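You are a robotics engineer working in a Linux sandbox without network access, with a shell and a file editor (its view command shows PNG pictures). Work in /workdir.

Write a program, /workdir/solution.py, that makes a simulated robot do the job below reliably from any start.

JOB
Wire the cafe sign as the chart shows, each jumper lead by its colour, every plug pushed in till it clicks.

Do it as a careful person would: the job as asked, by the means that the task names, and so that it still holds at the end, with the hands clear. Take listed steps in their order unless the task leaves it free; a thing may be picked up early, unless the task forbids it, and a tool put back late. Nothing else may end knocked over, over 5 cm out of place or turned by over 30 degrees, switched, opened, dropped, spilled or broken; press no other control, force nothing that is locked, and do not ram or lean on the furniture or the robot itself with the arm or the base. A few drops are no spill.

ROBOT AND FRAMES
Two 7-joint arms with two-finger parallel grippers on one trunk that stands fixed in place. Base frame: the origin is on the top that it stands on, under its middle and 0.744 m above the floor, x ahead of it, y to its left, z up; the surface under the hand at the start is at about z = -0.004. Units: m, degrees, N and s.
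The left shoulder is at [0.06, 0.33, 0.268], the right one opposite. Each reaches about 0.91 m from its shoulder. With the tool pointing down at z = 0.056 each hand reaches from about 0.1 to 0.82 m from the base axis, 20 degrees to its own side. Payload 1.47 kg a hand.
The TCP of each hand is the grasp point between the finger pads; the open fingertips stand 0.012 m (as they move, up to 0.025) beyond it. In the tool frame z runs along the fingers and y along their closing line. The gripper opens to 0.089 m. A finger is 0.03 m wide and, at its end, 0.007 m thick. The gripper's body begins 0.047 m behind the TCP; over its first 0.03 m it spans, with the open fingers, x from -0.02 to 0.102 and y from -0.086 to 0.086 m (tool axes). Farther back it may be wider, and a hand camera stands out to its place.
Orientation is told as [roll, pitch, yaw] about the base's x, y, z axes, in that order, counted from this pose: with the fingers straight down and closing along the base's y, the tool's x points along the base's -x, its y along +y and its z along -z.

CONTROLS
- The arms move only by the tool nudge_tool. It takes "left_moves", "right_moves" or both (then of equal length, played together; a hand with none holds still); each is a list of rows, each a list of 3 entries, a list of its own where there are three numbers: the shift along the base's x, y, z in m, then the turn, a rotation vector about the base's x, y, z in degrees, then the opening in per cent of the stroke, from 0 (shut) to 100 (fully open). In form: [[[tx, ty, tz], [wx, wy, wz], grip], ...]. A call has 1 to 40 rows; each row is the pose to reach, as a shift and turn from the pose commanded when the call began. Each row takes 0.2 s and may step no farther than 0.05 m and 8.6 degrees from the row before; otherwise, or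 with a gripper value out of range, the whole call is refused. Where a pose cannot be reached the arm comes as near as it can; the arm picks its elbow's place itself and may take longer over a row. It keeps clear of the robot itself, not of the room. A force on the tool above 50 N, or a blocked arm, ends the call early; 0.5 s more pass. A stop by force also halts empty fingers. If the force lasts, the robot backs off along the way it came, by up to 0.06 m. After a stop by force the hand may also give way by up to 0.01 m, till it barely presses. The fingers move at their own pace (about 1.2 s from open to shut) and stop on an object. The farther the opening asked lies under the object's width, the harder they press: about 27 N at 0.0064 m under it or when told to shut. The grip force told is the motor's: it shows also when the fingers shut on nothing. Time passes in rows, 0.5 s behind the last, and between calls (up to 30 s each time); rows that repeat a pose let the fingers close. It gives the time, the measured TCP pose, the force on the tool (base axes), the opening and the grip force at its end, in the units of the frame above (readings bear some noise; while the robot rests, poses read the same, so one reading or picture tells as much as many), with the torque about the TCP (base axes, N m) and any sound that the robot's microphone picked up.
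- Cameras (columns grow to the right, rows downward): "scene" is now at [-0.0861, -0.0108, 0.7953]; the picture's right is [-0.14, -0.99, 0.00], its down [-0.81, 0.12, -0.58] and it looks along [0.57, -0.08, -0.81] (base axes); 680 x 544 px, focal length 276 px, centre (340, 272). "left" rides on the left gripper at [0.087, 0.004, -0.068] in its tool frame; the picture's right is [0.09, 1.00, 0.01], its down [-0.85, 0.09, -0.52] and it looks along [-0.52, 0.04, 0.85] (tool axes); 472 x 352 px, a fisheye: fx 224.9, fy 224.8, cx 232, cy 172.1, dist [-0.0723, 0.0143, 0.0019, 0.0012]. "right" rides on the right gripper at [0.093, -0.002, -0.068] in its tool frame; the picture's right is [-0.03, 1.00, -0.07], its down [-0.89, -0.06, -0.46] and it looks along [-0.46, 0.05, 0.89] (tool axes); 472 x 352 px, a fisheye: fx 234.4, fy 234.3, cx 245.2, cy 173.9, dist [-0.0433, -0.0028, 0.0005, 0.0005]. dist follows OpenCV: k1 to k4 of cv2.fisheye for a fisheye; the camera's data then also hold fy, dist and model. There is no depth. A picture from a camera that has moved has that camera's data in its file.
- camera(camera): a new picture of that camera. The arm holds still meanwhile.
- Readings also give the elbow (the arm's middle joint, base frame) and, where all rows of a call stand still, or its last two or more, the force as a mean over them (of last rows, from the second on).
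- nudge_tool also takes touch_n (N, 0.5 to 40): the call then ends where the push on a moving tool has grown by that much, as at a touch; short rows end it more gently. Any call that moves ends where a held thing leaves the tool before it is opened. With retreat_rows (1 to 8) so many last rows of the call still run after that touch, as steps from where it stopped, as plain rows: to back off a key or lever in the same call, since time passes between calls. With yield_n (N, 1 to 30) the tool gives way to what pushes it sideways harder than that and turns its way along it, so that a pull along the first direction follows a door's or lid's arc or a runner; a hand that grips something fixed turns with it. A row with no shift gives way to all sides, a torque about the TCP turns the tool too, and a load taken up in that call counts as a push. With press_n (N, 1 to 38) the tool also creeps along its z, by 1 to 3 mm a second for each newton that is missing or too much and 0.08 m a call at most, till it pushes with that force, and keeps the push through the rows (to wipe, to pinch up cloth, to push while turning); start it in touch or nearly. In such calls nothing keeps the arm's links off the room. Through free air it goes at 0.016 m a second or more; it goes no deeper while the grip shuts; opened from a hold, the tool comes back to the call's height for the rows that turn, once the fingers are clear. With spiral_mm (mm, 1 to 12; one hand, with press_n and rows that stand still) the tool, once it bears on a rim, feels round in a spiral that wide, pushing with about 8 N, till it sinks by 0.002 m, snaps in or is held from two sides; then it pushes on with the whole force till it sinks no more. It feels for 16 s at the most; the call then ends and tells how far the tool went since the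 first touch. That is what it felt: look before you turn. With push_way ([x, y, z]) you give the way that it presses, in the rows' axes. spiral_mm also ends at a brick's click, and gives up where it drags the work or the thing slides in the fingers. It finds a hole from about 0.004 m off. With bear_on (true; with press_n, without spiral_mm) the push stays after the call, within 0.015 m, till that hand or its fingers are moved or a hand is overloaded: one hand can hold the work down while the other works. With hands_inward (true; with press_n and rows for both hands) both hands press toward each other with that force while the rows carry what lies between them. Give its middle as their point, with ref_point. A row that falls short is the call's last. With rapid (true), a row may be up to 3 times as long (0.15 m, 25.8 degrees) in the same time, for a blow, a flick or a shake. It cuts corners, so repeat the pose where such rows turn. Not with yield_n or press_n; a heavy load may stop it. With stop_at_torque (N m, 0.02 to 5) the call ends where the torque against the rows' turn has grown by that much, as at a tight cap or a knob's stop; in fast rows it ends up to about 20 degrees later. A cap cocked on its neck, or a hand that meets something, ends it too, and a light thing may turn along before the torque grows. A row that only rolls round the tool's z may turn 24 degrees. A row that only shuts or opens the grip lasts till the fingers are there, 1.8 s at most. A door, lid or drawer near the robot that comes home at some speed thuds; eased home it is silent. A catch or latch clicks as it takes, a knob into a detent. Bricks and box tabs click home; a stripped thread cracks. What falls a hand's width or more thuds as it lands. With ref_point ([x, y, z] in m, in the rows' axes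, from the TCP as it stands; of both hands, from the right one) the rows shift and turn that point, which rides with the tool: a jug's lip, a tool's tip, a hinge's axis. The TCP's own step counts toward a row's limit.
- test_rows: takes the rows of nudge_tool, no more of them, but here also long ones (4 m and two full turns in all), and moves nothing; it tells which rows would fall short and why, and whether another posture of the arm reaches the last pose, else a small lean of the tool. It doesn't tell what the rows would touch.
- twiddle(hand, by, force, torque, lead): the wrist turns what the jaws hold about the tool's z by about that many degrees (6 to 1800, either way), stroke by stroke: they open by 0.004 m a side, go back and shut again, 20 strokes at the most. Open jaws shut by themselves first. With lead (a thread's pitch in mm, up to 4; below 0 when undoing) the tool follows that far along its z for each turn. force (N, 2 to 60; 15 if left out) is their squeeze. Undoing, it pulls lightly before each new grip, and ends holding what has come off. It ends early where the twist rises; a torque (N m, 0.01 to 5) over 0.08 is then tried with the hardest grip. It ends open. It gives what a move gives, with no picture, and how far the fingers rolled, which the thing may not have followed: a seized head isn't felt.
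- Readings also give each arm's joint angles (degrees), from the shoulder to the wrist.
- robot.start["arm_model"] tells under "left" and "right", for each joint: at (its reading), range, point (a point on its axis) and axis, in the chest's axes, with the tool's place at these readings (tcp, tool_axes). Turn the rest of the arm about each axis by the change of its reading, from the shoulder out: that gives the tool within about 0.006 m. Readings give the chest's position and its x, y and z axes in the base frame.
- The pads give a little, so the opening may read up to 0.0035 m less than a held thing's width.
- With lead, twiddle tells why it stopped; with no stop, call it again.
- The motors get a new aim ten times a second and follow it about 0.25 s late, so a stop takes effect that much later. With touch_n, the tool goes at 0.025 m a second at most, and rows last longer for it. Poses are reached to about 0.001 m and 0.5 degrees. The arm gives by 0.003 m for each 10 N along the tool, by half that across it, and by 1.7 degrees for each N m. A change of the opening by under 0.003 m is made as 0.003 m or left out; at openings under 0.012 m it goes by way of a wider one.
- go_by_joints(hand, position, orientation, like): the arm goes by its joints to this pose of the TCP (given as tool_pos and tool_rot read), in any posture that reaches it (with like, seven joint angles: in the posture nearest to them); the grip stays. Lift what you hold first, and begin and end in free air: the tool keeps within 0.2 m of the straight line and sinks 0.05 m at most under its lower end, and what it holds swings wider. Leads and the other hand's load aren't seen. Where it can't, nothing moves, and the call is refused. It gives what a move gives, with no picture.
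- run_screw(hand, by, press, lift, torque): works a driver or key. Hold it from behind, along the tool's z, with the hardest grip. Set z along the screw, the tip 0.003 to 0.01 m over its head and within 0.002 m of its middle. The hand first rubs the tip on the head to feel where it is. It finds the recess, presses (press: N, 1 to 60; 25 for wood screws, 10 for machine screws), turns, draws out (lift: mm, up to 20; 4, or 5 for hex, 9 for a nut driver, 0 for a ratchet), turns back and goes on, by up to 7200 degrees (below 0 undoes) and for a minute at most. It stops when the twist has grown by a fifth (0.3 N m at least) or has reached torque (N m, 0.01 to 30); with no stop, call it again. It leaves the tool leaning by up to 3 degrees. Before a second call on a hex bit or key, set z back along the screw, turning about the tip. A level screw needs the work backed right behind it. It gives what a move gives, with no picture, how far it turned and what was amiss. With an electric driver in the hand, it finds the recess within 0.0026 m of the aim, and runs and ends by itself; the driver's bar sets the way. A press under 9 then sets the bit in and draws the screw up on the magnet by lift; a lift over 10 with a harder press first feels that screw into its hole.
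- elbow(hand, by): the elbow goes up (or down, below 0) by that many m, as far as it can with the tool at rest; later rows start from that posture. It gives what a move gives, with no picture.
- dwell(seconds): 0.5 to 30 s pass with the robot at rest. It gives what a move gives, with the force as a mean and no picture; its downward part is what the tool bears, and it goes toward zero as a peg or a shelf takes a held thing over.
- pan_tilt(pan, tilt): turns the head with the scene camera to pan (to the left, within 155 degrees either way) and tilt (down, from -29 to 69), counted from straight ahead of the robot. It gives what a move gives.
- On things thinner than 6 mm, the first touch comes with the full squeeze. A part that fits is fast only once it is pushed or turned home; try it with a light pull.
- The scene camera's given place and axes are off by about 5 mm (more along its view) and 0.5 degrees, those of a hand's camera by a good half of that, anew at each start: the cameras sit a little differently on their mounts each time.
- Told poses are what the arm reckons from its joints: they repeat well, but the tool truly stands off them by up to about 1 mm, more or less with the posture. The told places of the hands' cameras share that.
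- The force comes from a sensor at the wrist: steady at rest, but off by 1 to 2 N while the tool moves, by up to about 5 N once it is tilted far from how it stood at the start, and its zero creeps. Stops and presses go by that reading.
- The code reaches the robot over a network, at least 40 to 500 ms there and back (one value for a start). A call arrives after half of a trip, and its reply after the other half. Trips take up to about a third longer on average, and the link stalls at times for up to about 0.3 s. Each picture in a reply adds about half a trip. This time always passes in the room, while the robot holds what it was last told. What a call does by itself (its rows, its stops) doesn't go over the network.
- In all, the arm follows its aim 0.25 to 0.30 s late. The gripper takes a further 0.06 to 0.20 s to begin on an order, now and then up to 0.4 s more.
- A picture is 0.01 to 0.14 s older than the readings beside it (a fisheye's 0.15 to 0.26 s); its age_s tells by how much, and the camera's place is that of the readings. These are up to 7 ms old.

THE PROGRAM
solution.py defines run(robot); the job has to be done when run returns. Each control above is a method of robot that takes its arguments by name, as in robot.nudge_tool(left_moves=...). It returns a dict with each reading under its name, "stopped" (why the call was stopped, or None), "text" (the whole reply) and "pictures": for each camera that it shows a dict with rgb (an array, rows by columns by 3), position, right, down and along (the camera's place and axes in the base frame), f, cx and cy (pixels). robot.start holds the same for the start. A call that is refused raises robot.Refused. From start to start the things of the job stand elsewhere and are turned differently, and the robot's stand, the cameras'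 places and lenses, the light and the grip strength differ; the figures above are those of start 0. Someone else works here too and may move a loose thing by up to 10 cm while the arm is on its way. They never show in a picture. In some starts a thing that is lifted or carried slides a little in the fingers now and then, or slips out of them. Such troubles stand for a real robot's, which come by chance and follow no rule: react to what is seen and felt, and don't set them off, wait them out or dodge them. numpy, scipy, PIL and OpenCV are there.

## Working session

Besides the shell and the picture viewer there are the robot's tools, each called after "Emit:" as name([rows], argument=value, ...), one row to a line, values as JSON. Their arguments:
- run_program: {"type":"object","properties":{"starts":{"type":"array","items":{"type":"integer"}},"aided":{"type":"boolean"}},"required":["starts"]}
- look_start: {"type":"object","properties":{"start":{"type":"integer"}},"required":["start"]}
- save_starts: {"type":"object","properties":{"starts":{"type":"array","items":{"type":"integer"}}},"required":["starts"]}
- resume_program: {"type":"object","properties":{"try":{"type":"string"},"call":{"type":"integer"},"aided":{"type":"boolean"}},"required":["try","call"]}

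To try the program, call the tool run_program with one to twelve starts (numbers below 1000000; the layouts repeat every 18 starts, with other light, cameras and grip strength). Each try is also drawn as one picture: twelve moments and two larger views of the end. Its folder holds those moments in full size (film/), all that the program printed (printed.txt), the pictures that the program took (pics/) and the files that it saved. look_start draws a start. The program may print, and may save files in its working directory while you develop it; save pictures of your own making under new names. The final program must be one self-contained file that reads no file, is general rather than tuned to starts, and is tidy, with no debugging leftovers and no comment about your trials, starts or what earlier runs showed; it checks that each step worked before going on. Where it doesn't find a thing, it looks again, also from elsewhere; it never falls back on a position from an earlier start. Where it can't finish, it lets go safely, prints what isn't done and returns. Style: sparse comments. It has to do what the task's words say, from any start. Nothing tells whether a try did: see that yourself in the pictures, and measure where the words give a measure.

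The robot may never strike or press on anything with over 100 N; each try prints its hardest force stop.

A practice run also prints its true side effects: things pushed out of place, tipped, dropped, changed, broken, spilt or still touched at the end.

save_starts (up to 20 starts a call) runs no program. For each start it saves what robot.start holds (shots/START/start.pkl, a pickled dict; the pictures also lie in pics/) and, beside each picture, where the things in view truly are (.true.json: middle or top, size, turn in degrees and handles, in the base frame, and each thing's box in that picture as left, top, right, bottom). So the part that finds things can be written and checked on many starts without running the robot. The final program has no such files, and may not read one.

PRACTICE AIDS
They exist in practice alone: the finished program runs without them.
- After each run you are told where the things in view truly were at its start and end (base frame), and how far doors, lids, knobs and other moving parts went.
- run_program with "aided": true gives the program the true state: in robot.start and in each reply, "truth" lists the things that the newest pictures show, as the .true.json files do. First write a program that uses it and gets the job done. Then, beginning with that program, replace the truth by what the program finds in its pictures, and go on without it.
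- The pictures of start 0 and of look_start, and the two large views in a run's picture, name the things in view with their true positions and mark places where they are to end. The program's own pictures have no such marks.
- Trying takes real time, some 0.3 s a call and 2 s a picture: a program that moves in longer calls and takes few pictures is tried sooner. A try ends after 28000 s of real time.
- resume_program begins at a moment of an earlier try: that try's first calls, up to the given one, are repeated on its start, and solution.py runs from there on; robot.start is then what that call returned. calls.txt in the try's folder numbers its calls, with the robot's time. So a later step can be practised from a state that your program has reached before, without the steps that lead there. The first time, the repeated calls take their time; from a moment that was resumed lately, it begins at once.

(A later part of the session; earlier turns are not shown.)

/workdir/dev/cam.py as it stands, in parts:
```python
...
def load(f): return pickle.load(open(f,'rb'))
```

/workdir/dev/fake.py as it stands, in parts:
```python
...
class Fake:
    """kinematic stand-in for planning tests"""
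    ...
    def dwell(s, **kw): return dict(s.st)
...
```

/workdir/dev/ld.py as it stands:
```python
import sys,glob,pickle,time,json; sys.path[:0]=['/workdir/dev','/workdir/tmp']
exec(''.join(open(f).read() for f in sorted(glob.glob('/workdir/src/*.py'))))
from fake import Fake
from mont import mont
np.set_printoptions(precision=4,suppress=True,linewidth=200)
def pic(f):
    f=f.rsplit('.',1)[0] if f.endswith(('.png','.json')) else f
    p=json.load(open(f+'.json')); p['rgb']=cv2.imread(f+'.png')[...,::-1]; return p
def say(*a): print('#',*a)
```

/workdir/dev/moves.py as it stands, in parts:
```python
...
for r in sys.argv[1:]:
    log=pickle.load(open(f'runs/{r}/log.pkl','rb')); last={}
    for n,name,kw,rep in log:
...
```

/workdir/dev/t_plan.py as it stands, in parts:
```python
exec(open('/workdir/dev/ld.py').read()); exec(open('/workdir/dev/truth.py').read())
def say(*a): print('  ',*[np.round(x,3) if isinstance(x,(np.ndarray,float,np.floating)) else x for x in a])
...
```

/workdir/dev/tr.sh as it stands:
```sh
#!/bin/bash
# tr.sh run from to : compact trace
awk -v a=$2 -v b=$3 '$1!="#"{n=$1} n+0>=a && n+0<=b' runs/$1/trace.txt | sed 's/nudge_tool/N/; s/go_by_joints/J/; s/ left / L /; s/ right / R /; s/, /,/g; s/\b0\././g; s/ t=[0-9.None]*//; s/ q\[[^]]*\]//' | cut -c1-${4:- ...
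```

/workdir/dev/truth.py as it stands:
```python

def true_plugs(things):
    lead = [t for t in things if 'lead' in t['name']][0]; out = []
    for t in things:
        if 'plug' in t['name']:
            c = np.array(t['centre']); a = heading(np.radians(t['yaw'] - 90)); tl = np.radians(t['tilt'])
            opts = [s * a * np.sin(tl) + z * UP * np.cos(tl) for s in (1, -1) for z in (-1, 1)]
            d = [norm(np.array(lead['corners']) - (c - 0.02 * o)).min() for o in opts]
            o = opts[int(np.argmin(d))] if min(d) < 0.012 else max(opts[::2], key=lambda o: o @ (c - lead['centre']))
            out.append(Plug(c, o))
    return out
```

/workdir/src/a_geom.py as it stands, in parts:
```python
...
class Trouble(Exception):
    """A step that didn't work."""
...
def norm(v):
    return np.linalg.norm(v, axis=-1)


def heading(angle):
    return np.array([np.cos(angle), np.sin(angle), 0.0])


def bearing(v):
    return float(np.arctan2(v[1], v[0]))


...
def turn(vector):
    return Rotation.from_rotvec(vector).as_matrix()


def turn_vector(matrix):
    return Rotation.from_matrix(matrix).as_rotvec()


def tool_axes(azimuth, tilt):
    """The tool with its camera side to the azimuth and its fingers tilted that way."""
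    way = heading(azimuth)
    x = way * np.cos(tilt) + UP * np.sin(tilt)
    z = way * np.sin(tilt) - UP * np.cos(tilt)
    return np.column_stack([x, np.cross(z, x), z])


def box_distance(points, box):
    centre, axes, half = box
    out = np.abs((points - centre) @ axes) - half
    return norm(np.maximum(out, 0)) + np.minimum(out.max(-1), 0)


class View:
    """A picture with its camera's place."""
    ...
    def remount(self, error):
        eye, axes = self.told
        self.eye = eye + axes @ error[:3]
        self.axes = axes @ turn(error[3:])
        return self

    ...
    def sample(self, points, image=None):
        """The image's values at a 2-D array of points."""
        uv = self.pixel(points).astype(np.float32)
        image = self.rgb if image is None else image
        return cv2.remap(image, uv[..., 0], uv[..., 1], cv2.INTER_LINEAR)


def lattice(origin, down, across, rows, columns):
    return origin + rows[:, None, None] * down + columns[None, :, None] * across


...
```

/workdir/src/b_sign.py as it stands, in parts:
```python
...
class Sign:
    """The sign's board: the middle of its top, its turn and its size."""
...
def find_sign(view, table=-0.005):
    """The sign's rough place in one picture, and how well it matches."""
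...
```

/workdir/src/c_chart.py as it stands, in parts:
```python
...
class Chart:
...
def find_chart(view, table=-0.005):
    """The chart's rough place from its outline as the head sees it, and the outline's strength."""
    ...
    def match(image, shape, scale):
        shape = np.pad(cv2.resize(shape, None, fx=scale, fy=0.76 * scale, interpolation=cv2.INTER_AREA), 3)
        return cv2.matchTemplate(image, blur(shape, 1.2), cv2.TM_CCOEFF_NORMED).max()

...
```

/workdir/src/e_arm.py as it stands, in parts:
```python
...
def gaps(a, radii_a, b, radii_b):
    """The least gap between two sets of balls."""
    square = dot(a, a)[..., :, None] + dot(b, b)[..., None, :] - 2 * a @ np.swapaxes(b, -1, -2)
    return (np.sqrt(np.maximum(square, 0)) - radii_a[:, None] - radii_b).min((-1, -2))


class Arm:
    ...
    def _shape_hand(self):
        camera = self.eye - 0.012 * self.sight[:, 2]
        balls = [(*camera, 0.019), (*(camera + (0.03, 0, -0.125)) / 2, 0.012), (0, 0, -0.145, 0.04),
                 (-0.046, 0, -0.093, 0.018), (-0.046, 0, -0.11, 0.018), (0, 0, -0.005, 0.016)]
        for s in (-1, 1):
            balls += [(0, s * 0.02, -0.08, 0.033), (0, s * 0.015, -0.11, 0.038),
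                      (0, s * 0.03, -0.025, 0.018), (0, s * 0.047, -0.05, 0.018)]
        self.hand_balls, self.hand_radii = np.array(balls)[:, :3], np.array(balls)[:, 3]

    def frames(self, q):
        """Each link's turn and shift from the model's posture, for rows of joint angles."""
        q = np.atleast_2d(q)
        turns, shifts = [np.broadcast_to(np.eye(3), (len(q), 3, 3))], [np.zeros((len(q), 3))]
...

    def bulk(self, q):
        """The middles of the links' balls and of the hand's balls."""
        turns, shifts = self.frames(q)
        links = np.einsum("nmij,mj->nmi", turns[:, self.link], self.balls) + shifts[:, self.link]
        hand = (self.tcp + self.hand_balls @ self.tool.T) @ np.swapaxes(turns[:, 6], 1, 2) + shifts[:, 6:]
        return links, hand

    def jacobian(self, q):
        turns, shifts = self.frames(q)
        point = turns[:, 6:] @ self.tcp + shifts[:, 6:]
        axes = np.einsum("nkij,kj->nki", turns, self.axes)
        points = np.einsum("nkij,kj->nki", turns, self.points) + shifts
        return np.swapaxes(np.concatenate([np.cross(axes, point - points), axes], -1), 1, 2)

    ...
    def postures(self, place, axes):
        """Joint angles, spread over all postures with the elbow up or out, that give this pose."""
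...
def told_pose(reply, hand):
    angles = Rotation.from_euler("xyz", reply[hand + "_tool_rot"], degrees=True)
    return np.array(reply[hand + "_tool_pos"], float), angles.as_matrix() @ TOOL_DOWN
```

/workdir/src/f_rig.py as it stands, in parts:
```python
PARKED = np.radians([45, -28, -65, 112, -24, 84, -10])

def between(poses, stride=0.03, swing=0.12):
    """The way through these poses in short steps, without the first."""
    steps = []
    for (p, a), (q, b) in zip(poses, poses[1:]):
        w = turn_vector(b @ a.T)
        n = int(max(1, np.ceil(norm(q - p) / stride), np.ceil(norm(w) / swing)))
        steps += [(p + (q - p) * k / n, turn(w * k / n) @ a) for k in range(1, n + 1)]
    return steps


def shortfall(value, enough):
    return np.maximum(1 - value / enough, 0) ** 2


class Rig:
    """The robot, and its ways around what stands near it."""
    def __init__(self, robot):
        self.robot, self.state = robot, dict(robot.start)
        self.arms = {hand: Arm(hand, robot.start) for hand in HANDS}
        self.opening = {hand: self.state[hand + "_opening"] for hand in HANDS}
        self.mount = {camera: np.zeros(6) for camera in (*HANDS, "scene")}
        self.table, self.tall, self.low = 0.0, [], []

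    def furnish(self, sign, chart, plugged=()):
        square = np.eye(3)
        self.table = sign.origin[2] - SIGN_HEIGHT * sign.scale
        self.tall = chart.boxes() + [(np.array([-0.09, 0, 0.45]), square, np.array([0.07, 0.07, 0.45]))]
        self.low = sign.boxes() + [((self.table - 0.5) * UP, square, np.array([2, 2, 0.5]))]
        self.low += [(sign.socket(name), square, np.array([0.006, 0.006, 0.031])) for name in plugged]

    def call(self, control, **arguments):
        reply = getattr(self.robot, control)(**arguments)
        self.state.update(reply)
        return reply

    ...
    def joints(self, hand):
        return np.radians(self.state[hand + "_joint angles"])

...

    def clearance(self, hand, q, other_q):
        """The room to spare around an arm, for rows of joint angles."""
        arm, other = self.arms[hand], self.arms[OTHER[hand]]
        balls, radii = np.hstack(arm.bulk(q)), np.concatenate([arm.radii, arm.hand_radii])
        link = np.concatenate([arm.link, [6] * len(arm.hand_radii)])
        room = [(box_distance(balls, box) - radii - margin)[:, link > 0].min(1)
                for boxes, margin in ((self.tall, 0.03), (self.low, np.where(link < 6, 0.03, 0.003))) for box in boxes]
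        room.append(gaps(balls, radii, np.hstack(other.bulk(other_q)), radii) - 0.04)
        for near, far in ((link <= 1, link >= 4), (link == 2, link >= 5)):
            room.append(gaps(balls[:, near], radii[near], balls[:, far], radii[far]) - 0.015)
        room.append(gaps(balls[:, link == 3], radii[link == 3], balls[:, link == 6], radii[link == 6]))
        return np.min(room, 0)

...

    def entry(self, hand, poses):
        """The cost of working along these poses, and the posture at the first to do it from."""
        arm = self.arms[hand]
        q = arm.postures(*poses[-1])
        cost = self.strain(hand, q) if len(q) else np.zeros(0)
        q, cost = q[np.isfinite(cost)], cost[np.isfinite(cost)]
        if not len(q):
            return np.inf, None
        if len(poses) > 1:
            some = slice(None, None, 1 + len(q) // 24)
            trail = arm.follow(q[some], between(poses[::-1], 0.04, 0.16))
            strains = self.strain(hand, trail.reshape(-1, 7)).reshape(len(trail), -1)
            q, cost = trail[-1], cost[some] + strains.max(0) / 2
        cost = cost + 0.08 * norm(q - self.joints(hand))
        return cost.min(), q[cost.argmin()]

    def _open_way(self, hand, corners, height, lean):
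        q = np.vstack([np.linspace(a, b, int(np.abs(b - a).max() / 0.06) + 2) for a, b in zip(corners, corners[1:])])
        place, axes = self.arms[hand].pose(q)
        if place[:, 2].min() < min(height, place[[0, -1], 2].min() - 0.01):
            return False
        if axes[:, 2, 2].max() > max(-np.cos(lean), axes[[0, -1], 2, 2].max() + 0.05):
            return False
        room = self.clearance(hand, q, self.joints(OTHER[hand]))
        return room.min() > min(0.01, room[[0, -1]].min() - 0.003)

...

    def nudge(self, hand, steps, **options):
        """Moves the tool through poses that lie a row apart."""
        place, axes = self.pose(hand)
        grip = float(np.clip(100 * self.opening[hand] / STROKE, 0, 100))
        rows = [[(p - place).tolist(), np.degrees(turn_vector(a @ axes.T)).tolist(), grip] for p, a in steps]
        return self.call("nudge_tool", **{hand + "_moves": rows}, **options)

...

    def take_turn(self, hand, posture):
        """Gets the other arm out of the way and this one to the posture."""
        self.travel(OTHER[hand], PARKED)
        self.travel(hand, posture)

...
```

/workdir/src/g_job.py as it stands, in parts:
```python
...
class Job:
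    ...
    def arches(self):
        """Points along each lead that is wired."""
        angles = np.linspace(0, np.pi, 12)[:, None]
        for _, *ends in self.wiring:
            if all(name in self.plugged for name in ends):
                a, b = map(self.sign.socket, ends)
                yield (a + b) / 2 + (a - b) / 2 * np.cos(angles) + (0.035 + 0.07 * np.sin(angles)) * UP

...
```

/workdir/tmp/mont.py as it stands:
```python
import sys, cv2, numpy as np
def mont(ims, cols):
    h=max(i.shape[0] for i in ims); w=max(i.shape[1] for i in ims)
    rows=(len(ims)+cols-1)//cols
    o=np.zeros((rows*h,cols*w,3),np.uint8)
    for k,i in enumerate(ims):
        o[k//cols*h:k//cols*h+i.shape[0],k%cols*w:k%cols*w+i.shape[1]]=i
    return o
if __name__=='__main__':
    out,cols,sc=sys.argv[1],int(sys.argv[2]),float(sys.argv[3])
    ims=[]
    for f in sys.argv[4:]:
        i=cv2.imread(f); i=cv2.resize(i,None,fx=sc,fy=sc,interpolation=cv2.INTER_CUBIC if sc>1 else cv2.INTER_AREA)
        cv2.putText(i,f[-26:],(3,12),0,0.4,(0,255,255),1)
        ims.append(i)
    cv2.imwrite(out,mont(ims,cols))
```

Emit:
resume_program(try="014_start10", call=1, aided=true)

```text
start 10: the program ran to its end; ended at 13 s after 6 calls; force stops 0; side effects: pressed on wally- with the arm or base; picture: runs/015_start10/film.png
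truly, at the start (base frame, m): red jumper lead middle [0.447, -0.387, -0.002]; red jumper plug middle [0.568, -0.371, 0.002], turned 93.0 degrees; red jumper plug middle [0.354, -0.358, 0.002], turned 27.0 degrees; yellow jumper lead middle [0.451, 0.363, -0.002]; yellow jumper plug middle [0.562, 0.425, 0.002], turned 123.0 degrees; yellow jumper plug middle [0.341, 0.318, 0.002], turned 122.0 degrees; green jumper lead middle [0.431, -0.443, -0.002]; green jumper plug middle [0.554, -0.417, 0.002], turned 123.0 degrees; green jumper plug middle [0.32, -0.408, 0.002], turned 72.0 degrees; blue jumper lead middle [0.453, 0.274, -0.002]; blue jumper plug middle [0.563, 0.336, 0.002], turned 140.0 degrees; blue jumper plug middle [0.332, 0.275, 0.002], turned 81.0 degrees; white jumper lead middle [0.425, -0.3, -0.002]; white jumper plug middle [0.55, -0.293, 0.002], turned 98.0 degrees; white jumper plug middle [0.309, -0.277, 0.002], turned 87.0 degrees; black parts tray middle [0.436, -0.364, -0.002], turned 89.0 degrees
truly, at the end (base frame, m): red jumper lead middle [0.447, -0.387, -0.002]; red jumper plug middle [0.568, -0.371, 0.002], turned 93.0 degrees; red jumper plug middle [0.354, -0.358, 0.002], turned 27.0 degrees; yellow jumper lead middle [0.451, 0.363, -0.002]; yellow jumper plug middle [0.562, 0.425, 0.002], turned 123.0 degrees; yellow jumper plug middle [0.341, 0.318, 0.002], turned 122.0 degrees; green jumper lead middle [0.431, -0.443, -0.002]; green jumper plug middle [0.554, -0.417, 0.002], turned 123.0 degrees; green jumper plug middle [0.32, -0.408, 0.002], turned 72.0 degrees; blue jumper lead middle [0.453, 0.274, -0.002]; blue jumper plug middle [0.563, 0.336, 0.002], turned 140.0 degrees; blue jumper plug middle [0.332, 0.275,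 0.002], turned 81.0 degrees; white jumper lead middle [0.425, -0.3, -0.002]; white jumper plug middle [0.55, -0.293, 0.002], turned 98.0 degrees; white jumper plug middle [0.309, -0.277, 0.002], turned 87.0 degrees; black parts tray middle [0.436, -0.364, -0.002], turned 89.0 degrees
```

```bash
cd /workdir && ls runs/015_start10/pics | grep png; cat runs/015_start10/calls.txt; python3 tmp/mont.py tmp/a.png 3 0.7 $(ls runs/015_start10/pics/*scene.png | tail -3); for f in $(ls runs/015_start10/pics/*scene.json | tail -3); do cat $f | tr -d ' \n' | cut -c1-200; echo; done
```

```text
004_scene.png
006_scene.png
008_scene.png
1 5.0 s nudge_tool
2 6.8 s pan_tilt
3 7.0 s camera
4 9.7 s pan_tilt
5 9.8 s camera
6 12.5 s pan_tilt
7 12.7 s camera
{"position":[-0.1205,0.0696,0.8026],"right":[0.8701,-0.4929,-0.0002],"down":[-0.3726,-0.6575,-0.6549],"along":[0.3226,0.5699,-0.7558],"f":265.9,"cx":340.0,"cy":272.0,"age_s":0.02}

{"position":[-0.1205,-0.0734,0.8079],"right":[-0.8816,-0.4719,0.0004],"down":[-0.3367,0.6284,-0.7013],"along":[0.3307,-0.6184,-0.7129],"f":265.9,"cx":340.0,"cy":272.0,"age_s":0.037}

{"position":[-0.122,0.0589,0.7903],"right":[0.8397,-0.5431,0.0],"down":[-0.4629,-0.7158,-0.5228],"along":[0.2839,0.439,-0.8524],"f":265.9,"cx":340.0,"cy":272.0,"age_s":0.044}
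```

View /workdir/tmp/a.png

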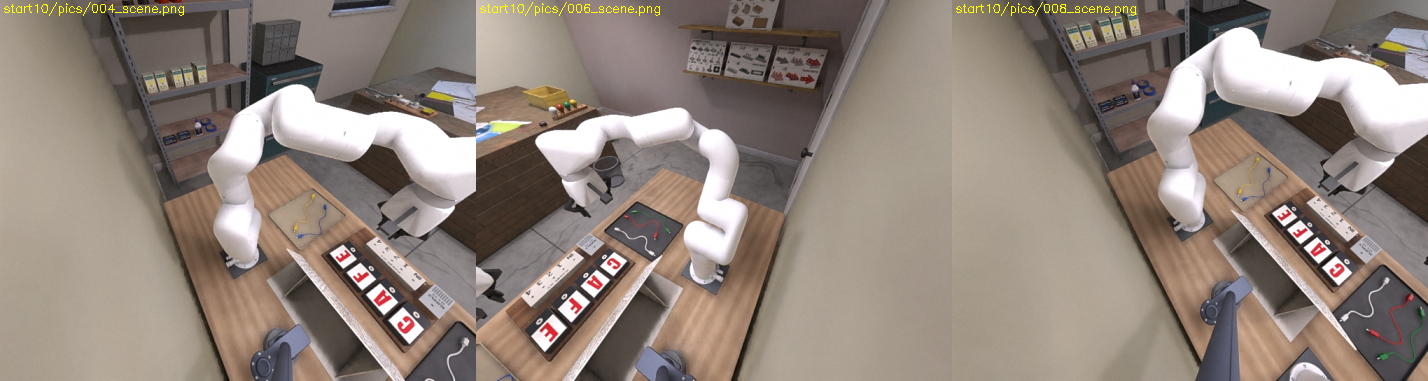

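```bash
cd /workdir && cat > tmp/t.py <<'E'
exec(open('/workdir/dev/ld.py').read())
for f,ps in (('004',[(165,203),(222,378),(282,155)]),('006',[(309,215),(262,378),(190,168)])):
    v=View(pic(f'runs/015_start10/pics/{f}_scene.png'))
    for p in ps:
        r=v.ray(np.array(p)/0.7); print(f,v.eye+r*(-0.009-v.eye[2])/r[2])
for n in range(18):
    st=pickle.load(open(f'shots/{n}/start.pkl','rb')); o=[]
    for h in HANDS:
        arm=Arm(h,st); b=arm.bulk(np.radians(st[h+'_joint angles']))[0]; o.append((b[...,0]-arm.radii).min().round(3))
    print(n,*o,end=' | ')
b=arm.bulk(PARKED)[0]; print((b[...,0]-arm.radii).min())
E
python3 tmp/t.py; echo S4; dev/tr.sh 014_start4 80 83 250 | head -4; grep "# pick" runs/014_start4/trace.txt; echo S5;  dev/tr.sh 014_start5 130 132 250 | head -3; echo S11; dev/tr.sh 014_start11 232 234 250 | head -3; echo S8;  dev/tr.sh 014_start8 169 174 200 | head -9; grep -A30 Traceback runs/014_start8/trace.txt | grep " in " | awk '{printf "%s ", $NF}'; echo S2; grep "# plan \|# found" runs/014_start2/trace.txt | tail -2
```

```text
004 [-0.165   0.7987 -0.009 ]
004 [-0.1937  0.0407 -0.009 ]
004 [ 0.6499  0.8133 -0.009 ]
006 [-0.1713 -0.799  -0.009 ]
006 [-0.1909 -0.0998 -0.009 ]
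006 [ 0.6574 -0.8172 -0.009 ]
0 -0.025 -0.099 | 1 -0.06 -0.081 | 2 -0.091 -0.09 | 3 -0.024 -0.089 | 4 -0.07 -0.091 | 5 -0.052 -0.104 | 6 -0.104 -0.067 | 7 -0.054 -0.098 | 8 -0.066 -0.067 | 9 -0.1 -0.083 | 10 -0.067 -0.071 | 11 -0.078 -0.096 | 12 -0.074 -0.092 | 13 -0.083 -0.095 | 14 0.0 -0.104 | 15 -0.051 -0.107 | 16 -0.053 -0.104 | 17 -0.013 -0.112 | -0.08963625453860524
S4
80 N R  [.4817,-.3709,.0403] [-.2,51.9,152.0] F[-.5,.0,.6] op .0276 g0.0 | [.5,-.381,.004]y62t90 [.258,-.374,.004]y116t90
81 N R  [.4829,-.372,.0404] [-.2,51.8,152.0] F[-.3,-.2,.3] op .0276 g0.0 | [.5,-.381,.004]y62t90 [.258,-.374,.004]y116t90
82 N R {'touch_n': 4} [.4824,-.3721,.0384] [-.3,51.8,152.0] F[-.9,.0,1.3] op .0276 g0.0 | [.5,-.381,.004]y62t90 [.258,-.374,.004]y116t90 {'stopped': "stopped in row 3 (right hand): the force on the tool changed by as much as was asked; the commanded 
83 N R  [.4824,-.372,.0383] [-.2,51.8,152.0] F[-.5,.1,.5] op .0 g19.4 | [.5,-.382,.004]y62t90 [.258,-.374,.004]y116t90
# pick red right [0.5, -0.381, 0.004] -28.0 [inf, 0.32, inf, 0.42]
S5
130 N R  [.4231,-.0118,.0895] [-.2,52.1,-73.4] F[-.5,1.0,-2.2] op .0269 g0.0 | [.417,.008,.053]y-163t90 [.532,-.122,.06]y-164t3
131 N R {'touch_n': 4} [.4232,-.0109,.0816] [-.1,52.1,-73.3] F[-.1,1.1,-1.8] op .0272 g0.3 | [.416,.009,.055]y-2t99 [.532,-.122,.06]y-164t3 {'stopped': "stopped in row 7 (right hand): the force on the tool changed by as much as was asked; the command
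132 N R  [.4228,-.0108,.0817] [-.2,52.1,-73.3] F[-.3,1.2,-2.2] op .0 g22.1 | [.405,.013,.053]y-138t90 [.532,-.122,.06]y-164t3
S11
232 N L  [.3973,.0246,.0911] [.2,27.3,-129.1] F[-.1,.0,.0] op .0268 g0.0 | [.403,.031,.049]y141t65 [.444,-.148,.051]y135t1
233 N L {'touch_n': 4} [.3975,.024,.0775] [.1,26.6,-128.7] F[.1,-.2,.1] op .0268 g0.0 | [.405,.031,.048]y144t76 [.444,-.148,.051]y135t1
234 N L  [.3973,.0243,.0773] [.1,26.6,-128.7] F[-.1,-.4,.4] op .0 g22.3 | [.4,.044,.047]y166t81 [.444,-.148,.051]y135t1 {'stopped': 'stopped in row 2 (left hand): the held thing left the tool; the commanded pose is now the measured one','stopped in r
S8
169 J L  [.3632,.3718,.2506] [-13.1,-14.6,-109.3] F[.5,.0,.7] op .0263 g0.0 dq 4.7 | [.438,.476,.007]y77t90 [.22,.404,.007]y112t90
170 J L  [.2827,.3941,.2065] [-13.9,-19.7,-88.6] F[.3,.6,.5] op .0263 g0.2 dq 1.1 | [.438,.476,.007]y77t90 [.22,.404,.007]y112t90
171 J L  [.2225,.4071,.1954] [.0,-19.9,-67.9] F[-.4,.0,.6] op .0263 g0.1 dq 1.5 | [.438,.476,.007]y77t90 [.22,.404,.007]y112t90
172 N L  [.2231,.407,.1335] [.0,-19.9,-68.0] F[.0,.1,.1] op .0263 g0.1 | [.438,.476,.007]y77t90 [.22,.404,.007]y112t90
173 camera L 
# side view -1 .4465
174 N L  [.2229,.4068,.1957] [.0,-19.8,-68.0] F[-.2,-.2,.5] op .0263 g0.0 | [.438,.476,.007]y77t90 [.22,.404,.007]y112t90
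# Traceback (most recent call last):
run run work first_plug take_turn travel route S2
# plan left FLASHER 3 lean 45.0 spot [-0.1096, 0.1429, 0.0059] 156.0 2.6605 0.6864
# found [([0.316, 0.132, 0.02], [-0.144, 0.085, -0.024], 160, -0.53)]
```

```bash
cd /workdir && cat > dev/landings.py <<'E'
exec(open('/workdir/dev/ld.py').read())
import re
for r in sys.argv[1:]:
    plan=None
    for l in open(r+'/trace.txt'):
        m=re.match(r'# plan (\w+) (.*) lean (\S+) spot (\[.*\]) (\S+) ',l)
        if m: plan=m
        if l.startswith('# found') and plan:
            f=eval(l[8:])
            if len(f)==1:
                a=np.array(SOCKETS[plan[2]]); az=float(plan[5]); d=np.array(f[0][1])-a
                print(r[-7:],plan[1][0],plan[2][::max(1,len(plan[2])-1)],f'lean-az {(float(plan[3])-az+180)%360-180:4.0f} rad {d@heading(np.radians(az))*1000:4.0f} lat {d@heading(np.radians(az+90))*1000:4.0f} daz {(f[0][2]-az+180)%360-180:4.0f} z {d[2]*1000:3.0f} p {np.degrees(np.arcsin(f[0][3])):3.0f}')
            plan=None
E
python3 dev/landings.py runs/01[34]_*; grep -B1 -A1 "dwell" runs/014_start1/trace.txt | grep -A1 -B1 "dwell.*|" | sed 's/.*|//' | head -0; grep -n "dwell" runs/014_start1/trace.txt | cut -c1-30 | tail -16 | tr '\n' ' '
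```

```text
_start0 r SY lean-az  156 rad  194 lat   27 daz    6 z   9 p -10
start14 r FN lean-az  138 rad  188 lat  -33 daz   33 z   5 p  -0
start14 l LC lean-az  102 rad  167 lat  -41 daz   24 z   5 p  -0
start14 r LA lean-az   81 rad  137 lat  -29 daz   44 z   5 p  -0
start14 l F3 lean-az -135 rad  184 lat  -16 daz  -47 z   5 p  -0
start14 r LE lean-az -105 rad  200 lat  -17 daz  -22 z   9 p -21
_start9 r SY lean-az  168 rad  208 lat   -2 daz    1 z   6 p  -0
_start9 l LC lean-az  132 rad  173 lat  -52 daz   37 z   6 p  -0
_start9 r F2 lean-az  -69 rad  177 lat   -5 daz  -31 z   6 p -15
_start1 r SY lean-az  138 rad  171 lat  -49 daz   12 z   5 p  -0
_start1 l F1 lean-az  -90 rad  181 lat   -3 daz  -45 z   5 p  -0
_start1 r LA lean-az  111 rad  159 lat  -50 daz   15 z   5 p  -0
_start1 l F3 lean-az -102 rad  171 lat    4 daz   13 z   5 p  -0
_start1 r F4 lean-az  -81 rad  190 lat  -12 daz  -60 z  11 p -49
start10 r FN lean-az  147 rad  198 lat   -8 daz  -18 z   7 p -14
start10 l F1 lean-az  -81 rad  181 lat   28 daz  -27 z   6 p  -2
start11 r SY lean-az  168 rad  198 lat  -28 daz  -10 z   5 p  -0
start11 l LC lean-az  117 rad  173 lat  -39 daz  -57 z   9 p -25
start12 r FN lean-az  159 rad  217 lat  -29 daz    1 z   5 p  -0
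start12 l F1 lean-az  -87 rad  180 lat   11 daz  -36 z   5 p  -0
start12 r F2 lean-az  -96 rad  195 lat   -4 daz  -19 z   8 p -25
_start2 r FN lean-az  144 rad  199 lat  -10 daz   24 z   5 p  -0
_start2 l LC lean-az  126 rad  173 lat  -31 daz   38 z   5 p  -0
_start2 r LA lean-az  159 rad  204 lat  -14 daz   12 z   5 p  -0
_start2 l F3 lean-az -111 rad  206 lat   66 daz    4 z -24 p -32
_start3 r FN lean-az  147 rad  204 lat   -6 daz    7 z   5 p  -9
_start3 l F1 lean-az -150 rad  187 lat   10 daz  -46 z   7 p  -0
_start5 r FN lean-az  144 rad  165 lat  -24 daz  -34 z   8 p  -0
_start7 r FN lean-az  171 rad  222 lat   22 daz   -3 z   7 p  -2
_start7 l LC lean-az  129 rad  193 lat   -1 daz   -9 z   8 p  -9
_start8 r FN lean-az  135 rad  188 lat  -29 daz   22 z   5 p  -0
59:56 t=81.7 dwell None  64:60 t=87.7 dwell None  | [0. 99:89 t=138.9 dwell None  | [0 120:107 t=170.8 dwell None  |  173:152 t=245.8 dwell None  |  221:194 t=316.2 dwell None  |  245:215 t=352.6 dwell None  |  296:258 t=423.2 dwell None  |  326:282 t=464.0 dwell None  |  354:307 t=507.3 dwell None  |  410:355 t=585.1 dwell None  |  444:383 t=631.3 dwell None  |  465:401 t=663.9 dwell None  |  514:442 t=730.5 dwell None  |  545:467 t=774.3 dwell None  |  565:484 t=805.8 dwell None  |  
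```

```bash
cd /workdir && cat > tmp/t.py <<'E'
exec(open('/workdir/dev/ld.py').read()); exec(open('/workdir/dev/truth.py').read())
out=[]
for r in sorted(glob.glob('runs/01[34]_*')):
    log=pickle.load(open(r+'/log.pkl','rb')); k=0
    for n,name,kw,rep in log:
        if name=='dwell' and kw['seconds']==3:
            c=list(COLOURS)[k]; k+=1; h='left' if c in('yellow','blue') else 'right'
            t=[x for x in rep['truth'] if x['name'].startswith(c) and 'plug' in x['name']]
            if len(t)<2: continue
            t.sort(key=lambda x:x['centre'][2]); p,R=told_pose(rep,h)
            d=(np.array(t[0]['centre'])-t[1]['centre'])@R
            out.append(f"{c[0]}{(1000*d).round().astype(int).tolist()}t{t[0]['tilt']}".replace(' ',''))
print(*out)
print([x for x in log[0][3]['truth'] if 'red' in x['name']][:2])
E
python3 tmp/t.py | cut -c1-2500; cat dev/resume.py
```

```text
r[-56,21,196]t10 r[-57,-5,198]t12 y[-57,-7,197]t4 g[-37,69,185]t27 b[-55,-11,199]t15 w[-53,-4,199]t6 r[-36,-15,202]t9 y[-58,-11,194]t16 g[-39,-4,196]t20 r[-46,-38,199]t2 y[-58,-9,197]t5 g[-60,-13,191]t5 b[-58,-12,186]t34 r[-55,-7,201]t9 r[-57,-2,200]t5 y[-47,-17,200]t20 r[-67,-2,194]t5 y[-61,-12,194]t2 g[-68,9,189]t2 r[-55,-5,198]t11 y[-57,-16,195]t14 g[-63,-11,194]t10 b[-54,-24,198]t4 r[-54,-2,200]t6 y[-57,-11,197]t15 g[-57,-9,194]t19 r[-38,-33,199]t4 r[-70,-7,199]t5 y[-67,-15,188]t3 r[-63,23,196]t12
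[{'name': 'red jumper lead', 'centre': [0.432, -0.318, 0.004], 'corners': [[0.522, -0.266, 0.007], [0.522, -0.266, 0.007], [0.341, -0.371, 0.007], [0.341, -0.371, 0.007]], 'top_z': 0.007}, {'name': 'red jumper plug', 'centre': [0.54, -0.26, 0.007], 'size': [0.013, 0.013, 0.043], 'yaw': 108.0, 'tilt': 90, 'foot_top_z': [0.001, 0.014]}]

def resumed_rig(robot):
    rig = Rig.__new__(Rig); rig.robot = robot; rig.state = dict(robot.start)
    rig.opening = {h: 0 if robot.start[h + '_grasp_force'] > 5 else robot.start[h + '_opening'] for h in HANDS}
    rig.mount = {c: np.zeros(6) for c in (*HANDS, 'scene')}
    return rig
```

```bash
cd /workdir && cat > solution.py <<'E'
import numpy as np
def run(robot):
    for k in range(7):
        P=[]
        for i in range(8):
            r=robot.dwell(seconds=0.5)
            t=sorted([x for x in r['truth'] if x['name']=='green jumper plug'],key=lambda x:x['centre'][2])[0]
            P.append(t['centre']+[t['tilt']/1000,t['yaw']/1000])
        P=1000*np.array(P); print(r['t'],P.mean(0).round(),np.ptp(P,axis=0).round())
        robot.dwell(seconds=3+2*k)
E
```

```text
(no output)
```

Emit:
resume_program(try="014_start1", call=282, aided=true)

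```text
start 1: the program ran to its end; ended at 601 s after 63 calls; force stops 0; side effects: jumper green b is still touched; picture: runs/016_start1/film.png
truly, at the start (base frame, m): red jumper lead middle [0.465, -0.393, -0.001]; red jumper plug middle [0.588, -0.348, 0.003], turned 124.0 degrees; red jumper plug middle [0.341, -0.408, 0.003], turned 112.0 degrees; yellow jumper lead middle [0.422, 0.359, -0.001]; yellow jumper plug middle [0.546, 0.371, 0.003], turned 85.0 degrees; yellow jumper plug middle [0.305, 0.38, 0.003], turned 71.0 degrees; green jumper lead middle [0.5, -0.428, -0.001]; green jumper plug middle [0.613, -0.413, 0.003], turned 91.0 degrees; green jumper plug middle [0.39, -0.46, 0.003], turned 106.0 degrees; blue jumper lead middle [0.404, 0.274, -0.001]; blue jumper plug middle [0.531, 0.29, 0.003], turned 111.0 degrees; blue jumper plug middle [0.29, 0.276, 0.003], turned 123.0 degrees; white jumper lead middle [0.462, -0.312, -0.001]; white jumper plug middle [0.583, -0.296, 0.003], turned 72.0 degrees; white jumper plug middle [0.341, -0.342, 0.003], turned 98.0 degrees; black parts tray middle [0.464, -0.385, -0.001], turned 100.0 degrees
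truly, at the end (base frame, m): red jumper lead middle [0.568, -0.117, 0.11]; red jumper plug middle [0.564, -0.086, 0.052], turned 150.0 degrees; red jumper plug middle [0.548, -0.17, 0.053], turned 179.0 degrees; yellow jumper lead middle [0.511, -0.112, 0.098]; yellow jumper plug middle [0.47, -0.168, 0.053], turned -135.0 degrees; yellow jumper plug middle [0.559, -0.04, 0.052], turned -31.0 degrees; green jumper lead middle [0.369, 0.112, 0.267]; green jumper plug middle [0.379, 0.115, 0.138], turned 115.0 degrees; green jumper plug middle [0.327, 0.082, 0.329], turned 135.0 degrees; blue jumper lead middle [0.404, 0.274, -0.001]; blue jumper plug middle [0.531, 0.29, 0.003], turned 111.0 degrees; blue jumper plug middle [0.29, 0.276, 0.003], turned 123.0 degrees; white jumper lead middle [0.462, -0.312, -0.001]; white jumper plug middle [0.583, -0.296, 0.003], turned 72.0 degrees; white jumper plug middle [0.341, -0.342, 0.003], turned 98.0 degrees; wiring chart middle [0.204, -0.035, 0.125], turned 94.0 degrees
473.7 [379. 115. 138.   5. 115.] [0. 0. 0. 0. 0.]
487.3 [379. 115. 138.   5. 115.] [0. 0. 0. 0. 0.]
502.9 [379. 115. 138.   5. 115.] [0. 0. 0. 0. 0.]
520.4 [379. 115. 138.   5. 115.] [0. 0. 0. 0. 0.]
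539.8 [379. 115. 138.   5. 115.] [0. 0. 0. 0. 0.]
561.5 [379. 115. 138.   5. 115.] [0. 0. 0. 0. 0.]
584.9 [379. 115. 138.   5. 115.] [0. 0. 0. 0. 0.]
```

```bash
cd /workdir && cat > dev/inhand.py <<'E'
exec(open('/workdir/dev/ld.py').read()); exec(open('/workdir/dev/truth.py').read())
for r in sys.argv[1:]:
    log=pickle.load(open(r+'/log.pkl','rb'))
    for h in HANDS:
      seq=[]
      for n,name,kw,rep in log+[(0,'',{},{h+'_grasp_force':0,h+'_opening':0})]:
        if isinstance(rep,str) or h+'_grasp_force' not in rep: continue
        if rep[h+'_grasp_force']>10 and rep[h+'_opening']>0.008 and rep[h+'_contact_force'][2]<4:
            p,R=told_pose(rep,h); ts=[t for t in rep['truth'] if 'plug' in t['name'] and norm(t['centre']-p)<0.04]
            if ts:
                t=ts[0]; a=heading(np.radians(t['yaw']-90)); tl=np.radians(t['tilt'])
                ax=max([(s*a*np.sin(tl)+z*UP*np.cos(tl))@R for s in(1,-1) for z in(1,-1)],key=lambda v:v@[.6,0,.8])
                seq.append((n,name[0],(t['centre']-p)@R,np.degrees(np.arctan2(ax[0],ax[2])),rep[h+'_grasp_force']))
        elif seq:
            A=np.array([s[3] for s in seq])
            if len(seq)>3 and abs(A[-1]-A[0])>3: print(r[-7:],h,' '.join(f"{s[0]}{s[1]}:{s[3]:.0f}" for s in seq),(1000*(seq[-1][2]-seq[0][2])).round(1))
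            seq=[]
E
python3 dev/inhand.py runs/01[34]_*
```

```text
_start1 right 277n:38 279n:38 280g:38 281g:40 282d:40 283n:32 285n:31 286n:32 287n:32 288n:32 [ 0.8 -0.4 -0.4]
_start1 right 462n:38 464n:39 465g:38 466g:41 467d:41 468n:34 470n:34 471n:34 [ 0.2 -1.   0.5]
start12 right 312n:46 314n:29 316n:28 317n:29 [-0.5 -1.2  1. ]
_start2 left 164n:38 166n:40 167g:41 168g:40 169d:40 170n:32 172n:32 173n:32 174n:32 175n:32 [ 1.3  0.2 -0.3]
_start2 left 368n:38 370n:38 371g:39 372g:42 373d:42 374n:27 376n:27 [ 0.9 -0.8 -0.1]
_start7 right 77n:38 79n:44 80g:44 81g:44 82g:44 83d:44 84n:32 86n:32 87n:32 88n:32 89n:32 90n:32 [ 1.  -0.8 -1. ]
```

```bash
cd /workdir && mkdir -p old && cp -r src old/src_landing && cp dev/aid.py old/ && python3 - <<'E'
p='src/f_rig.py'; s=open(p).read()
a=s.index('def between'); b=s.index('def shortfall')
s=s[:a]+'''def in_step(ways, stride=0.03, swing=0.12):
    """Each hand's way through its poses in short steps, without the first; the hands keep in step."""
    steps = {hand: [] for hand in ways}
    for legs in zip(*(zip(way, way[1:]) for way in ways.values())):
        moves = [(p, q - p, a, turn_vector(b @ a.T)) for (p, a), (q, b) in legs]
        n = int(np.ceil(max(max(norm(shift) / stride, norm(twist) / swing, 1) for _, shift, _, twist in moves)))
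        for hand, (place, shift, axes, twist) in zip(ways, moves):
            steps[hand] += [(place + shift * k / n, turn(twist * k / n) @ axes) for k in range(1, n + 1)]
    return steps


def between(poses, *limits):
    return in_step({None: poses}, *limits)[None]


'''+s[b:]
a=s.index('    def furnish'); b=s.index('    def call')
s=s[:a]+'''    def furnish(self, sign, chart, wired=()):
        """Notes what the arms have to keep clear of: the work, the head's mast, the wall behind and the table's ends."""
        self.table = sign.origin[2] - SIGN_HEIGHT * sign.scale
        room = [((-0.09, 0, 0.45), (0.07, 0.07, 0.45)), ((-1.16, 0, 0), (1, 2, 2)),
                ((0, 1.84, 0), (2, 1, 2)), ((0, -1.84, 0), (2, 1, 2))]
        self.tall = chart.boxes() + [(np.array(centre), np.eye(3), np.array(half)) for centre, half in room]
        self.low = sign.boxes() + [((self.table - 0.5) * UP, np.eye(3), np.array([2, 2, 0.5]))]
        self.arches = []
        for ends in wired:
            a, b = map(sign.socket, ends)
            self.arches.append(((a + b) / 2, turn(bearing(b - a) * UP), np.array([norm(b - a) / 2 + 0.006, 0.006, 0.11])))

'''+s[b:]
s=s.replace("self.table, self.tall, self.low = 0.0, [], []","self.table, self.tall, self.low, self.arches = 0.0, [], [], []")
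a=s.index('    def clearance'); b=s.index('    def entry')
s=s[:a]+'''    def room(self, hand, q):
        """The room to spare between an arm and what stands still, for rows of joint angles."""
        arm = self.arms[hand]
        balls, radii, link = arm.bulk(q), arm.radii, arm.link
        room = [(box_distance(balls, box) - radii - margin)[:, link > 0].min(1)
                for boxes, margin in ((self.tall, 0.03), (self.low + self.arches, np.where(link < 6, 0.03, 0.003)))
                for box in boxes]
        for near, far, margin in ((link <= 1, link >= 4, 0.015), (link == 2, link >= 5, 0.015), (link == 3, link == 6, 0)):
            room.append(gaps(balls[:, near], radii[near], balls[:, far], radii[far]) - margin)
        return np.min(room, 0)

    def apart(self, hand, q, other_q):
        arm, other = self.arms[hand], self.arms[OTHER[hand]]
        return gaps(arm.bulk(q), arm.radii, other.bulk(other_q), other.radii)

    def strain(self, hand, q):
        """How awkward rows of joint angles are to work in, with the other arm parked."""
        arm = self.arms[hand]
        room, agility = np.minimum(self.room(hand, q), self.apart(hand, q, PARKED) - 0.04), arm.agility(q)
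        spare = np.minimum(q - arm.low, arm.high - q).min(1)
        cost = 3 * shortfall(room, 0.015) + 6 * shortfall(agility, 0.12) + 2 * shortfall(spare, 0.4)
        return np.where((room > 0) & (agility > 0.035) & (spare > 0.1), cost, np.inf)

'''+s[b:]
s=s.replace("room = self.clearance(hand, q, self.joints(OTHER[hand]))","room = np.minimum(self.room(hand, q), self.apart(hand, q, self.joints(OTHER[hand])) - 0.04)")
a=s.index('    def nudge'); b=s.index('    def take_turn')
s=s[:a]+'''    def nudge(self, steps, **options):
        """Moves the hands through poses that lie a row apart."""
        for hand, poses in steps.items():
            place, axes = self.pose(hand)
            grip = float(np.clip(100 * self.opening[hand] / STROKE, 0, 100))
            options[hand + "_moves"] = [[(p - place).tolist(), np.degrees(turn_vector(a @ axes.T)).tolist(), grip]
                                        for p, a in poses]
        return self.call("nudge_tool", **options)

    def shift(self, hand, by, stride=0.03, rest=0, **options):
        place, axes = self.pose(hand)
        steps = between([(place, axes), (place + by, axes)], stride)
        return self.nudge({hand: steps + steps[-1:] * rest}, **options)

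    def glide(self, ways, stride=0.03):
        """Moves the hands through free air along straight lines."""
        steps = in_step({hand: [self.pose(hand), *way] for hand, way in ways.items()}, stride)
        for first in range(0, max(map(len, steps.values())), 40):
            part = {hand: poses[first:first + 40] for hand, poses in steps.items()}
            reply = self.nudge(part)
            if reply["stopped"] or any(norm(self.pose(hand)[0] - part[hand][-1][0]) > 0.012 for hand in part):
                raise Trouble(reply["stopped"] or "a hand fell short")

    def grip(self, hand, opening):
        self.opening[hand] = opening
        self.nudge({hand: [self.pose(hand)] * 3})
        return self.state[hand + "_opening"]

'''+s[b:]
open(p,'w').write(s)

p='src/e_arm.py'; s=open(p).read()
s=s.replace('''        self.hand_balls, self.hand_radii = np.array(balls)[:, :3], np.array(balls)[:, 3]
''','''        self.hand_balls, self.hand_radii = np.array(balls)[:, :3], np.array(balls)[:, 3]
        self.link = np.concatenate([self.link, [6] * len(balls)])
        self.balls = np.vstack([self.balls, self.tcp + self.hand_balls @ self.tool.T])
        self.radii = np.concatenate([self.radii, self.hand_radii])
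''')
a=s.index('    def bulk'); b=s.index('    def jacobian')
s=s[:a]+'''    def bulk(self, q):
        turns, shifts = self.frames(q)
        return np.einsum("nmij,mj->nmi", turns[:, self.link], self.balls) + shifts[:, self.link]

'''+s[b:]
open(p,'w').write(s)
E
cat > dev/t_hand.py <<'E'
exec(open('/workdir/dev/ld.py').read())
class Hold:
    def __init__(self, slant, centre):
        self.slant, self.upright, self.centre = slant, slant - np.pi / 2, np.array(centre)
    def pose(self, centre, azimuth, tilt):
        axes = tool_axes(azimuth, tilt)
        return centre - axes @ self.centre, axes
ACROSS=Hold(0,(0,0,.0225)); DEEP=Hold(np.radians(52),(.0074,0,.0229))
f=Fake(globals(),14); rig=Rig(f); sc=View(f.start['pictures']['scene']); sign=find_sign(sc)[0]; chart=find_chart(sc)[0]; rig.furnish(sign,chart)
print(np.degrees(rig.arms['left'].low),np.degrees(rig.arms['left'].high))
h='right'
for x in (0.36,0.40,0.44,0.48):
  for az in (80,100,120):
    a=np.radians(az)*SIDE[h]; H=np.array([x,0,0.195]); o=heading(a); s=heading(a+np.pi/2); up=DEEP.upright
    P=[ACROSS.pose(H+.06*o+.205*UP,a,-.75),ACROSS.pose(H+.035*o+.02*UP,a,-.75),DEEP.pose(H+.04*o+.11*s+.03*UP,a,up),DEEP.pose(H+.04*o-.11*s+.03*UP,a,up),DEEP.pose(H,a,up),DEEP.pose(H+.06*o+.197*UP,a,0)]
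    out=[]
    for p in P:
        q=rig.arms[h].postures(*p); c=rig.strain(h,q) if len(q) else np.array([np.inf]); out.append(f'{c.min():.2f}/{(c<1.5).sum()}')
    print(x,az,*out)
E
python3 dev/t_hand.py
```

```text
[   0. -116. -175.   -3. -175.  -95. -175.] [175. 118. 175. 181. 175. 178. 175.]
0.36 80 0.00/35 0.00/52 0.00/41 0.00/44 0.00/49 0.02/20
0.36 100 0.00/35 0.00/36 0.00/46 0.00/38 0.04/34 0.00/16
0.36 120 0.00/34 0.01/30 0.00/38 inf/0 0.00/29 0.00/17
0.4 80 0.00/42 0.00/49 0.00/32 0.00/39 0.00/48 0.10/18
0.4 100 0.00/31 0.00/38 0.00/47 0.00/37 0.00/38 0.05/16
0.4 120 0.00/36 0.00/34 0.00/38 0.00/31 0.00/29 0.11/16
0.44 80 0.00/30 0.00/48 0.00/26 0.00/43 0.00/40 0.27/19
0.44 100 0.00/31 0.00/45 0.00/43 0.01/38 0.01/43 0.18/12
0.44 120 0.00/38 0.00/33 0.02/44 0.00/34 0.00/34 0.30/12
0.48 80 0.00/21 0.00/50 0.06/25 0.00/48 0.00/46 0.62/15
0.48 100 0.00/35 0.00/46 0.00/33 0.01/34 0.00/38 0.43/14
0.48 120 0.00/34 0.00/37 0.00/39 0.00/34 0.03/39 0.36/12
```

```bash
cd /workdir && cat > dev/data.py <<'E'
exec(open('/workdir/dev/ld.py').read()); exec(open('/workdir/dev/truth.py').read())
import re,os
def shots(run):
    """every picture of a run with its call number, the notes after it, mounts, sign and truth"""
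    log=pickle.load(open(run+'/log.pkl','rb')); files=[f for f in sorted(glob.glob(run+'/pics/*.png'),key=lambda f:int(os.path.basename(f).split('_')[0])) if '/000_' not in f]
    lines=open(run+'/trace.txt').read().split('\n'); mount={}; signs={}; notes={}; n=0
    for l in lines:
        m=re.match(r'# sign (\w+) (\[.*?\]) (\S+) (\S+) (\[.*?\])',l)
        if m: mount[m[1]]=np.array(eval(m[5])); signs[m[1]]=Sign(eval(m[2]),float(m[3]),float(m[4]))
        if l.startswith('#'): notes.setdefault(n,[]).append(l[2:])
        elif l[:1].isdigit(): n=int(l.split()[0])
    out=[]; st={}; files=iter(files)
    for n,name,kw,rep in log:
        if isinstance(rep,str): continue
        st={**st,**rep}
        if name=='camera':
            f=next(files); h=kw['camera']
            out.append(dict(n=n,file=f,hand=h,notes=notes.get(n,[]),mount=mount.get(h,np.zeros(6)),sign=signs.get(h),state=st,truth=rep.get('truth') or []))
    return out
def view(s): return View(pic(s['file'])).remount(s['mount'])
def tplugs(s,c):
    t=[x for x in s['truth'] if x['name'].startswith(c)]
    return true_plugs(t) if any('lead' in x['name'] for x in t) else []
E
cat > tmp/t.py <<'E'
exec(open('/workdir/dev/data.py').read())
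ims=[]
for run in ('runs/014_start1','runs/014_start12'):
  for s in shots(run):
    v=view(s); p0=told_pose(s['state'],s['hand'])[0]
    for c in COLOURS:
        for p in tplugs(s,c):
            if 0.045<norm(p.centre-p0)<0.06 and p.centre[2]<0.02:
                side=np.cross(UP,p.axis); g=lattice(p.centre,-p.axis,side,np.arange(-130,200)*.0002,np.arange(-75,75)*.0002)
                im=v.sample(g).astype(np.uint8)[...,::-1].copy()
                for t in range(-35,26,5): im[min(130-5*t,329),:8 if t%10 else 14]=(255,255,0)
                for t in range(-10,11,5): im[:8,75+5*t]=(255,255,0)
                ims.append(im)
cv2.imwrite('tmp/a.png',mont(ims,8))
E
python3 tmp/t.py
```

```text
(no output)
```

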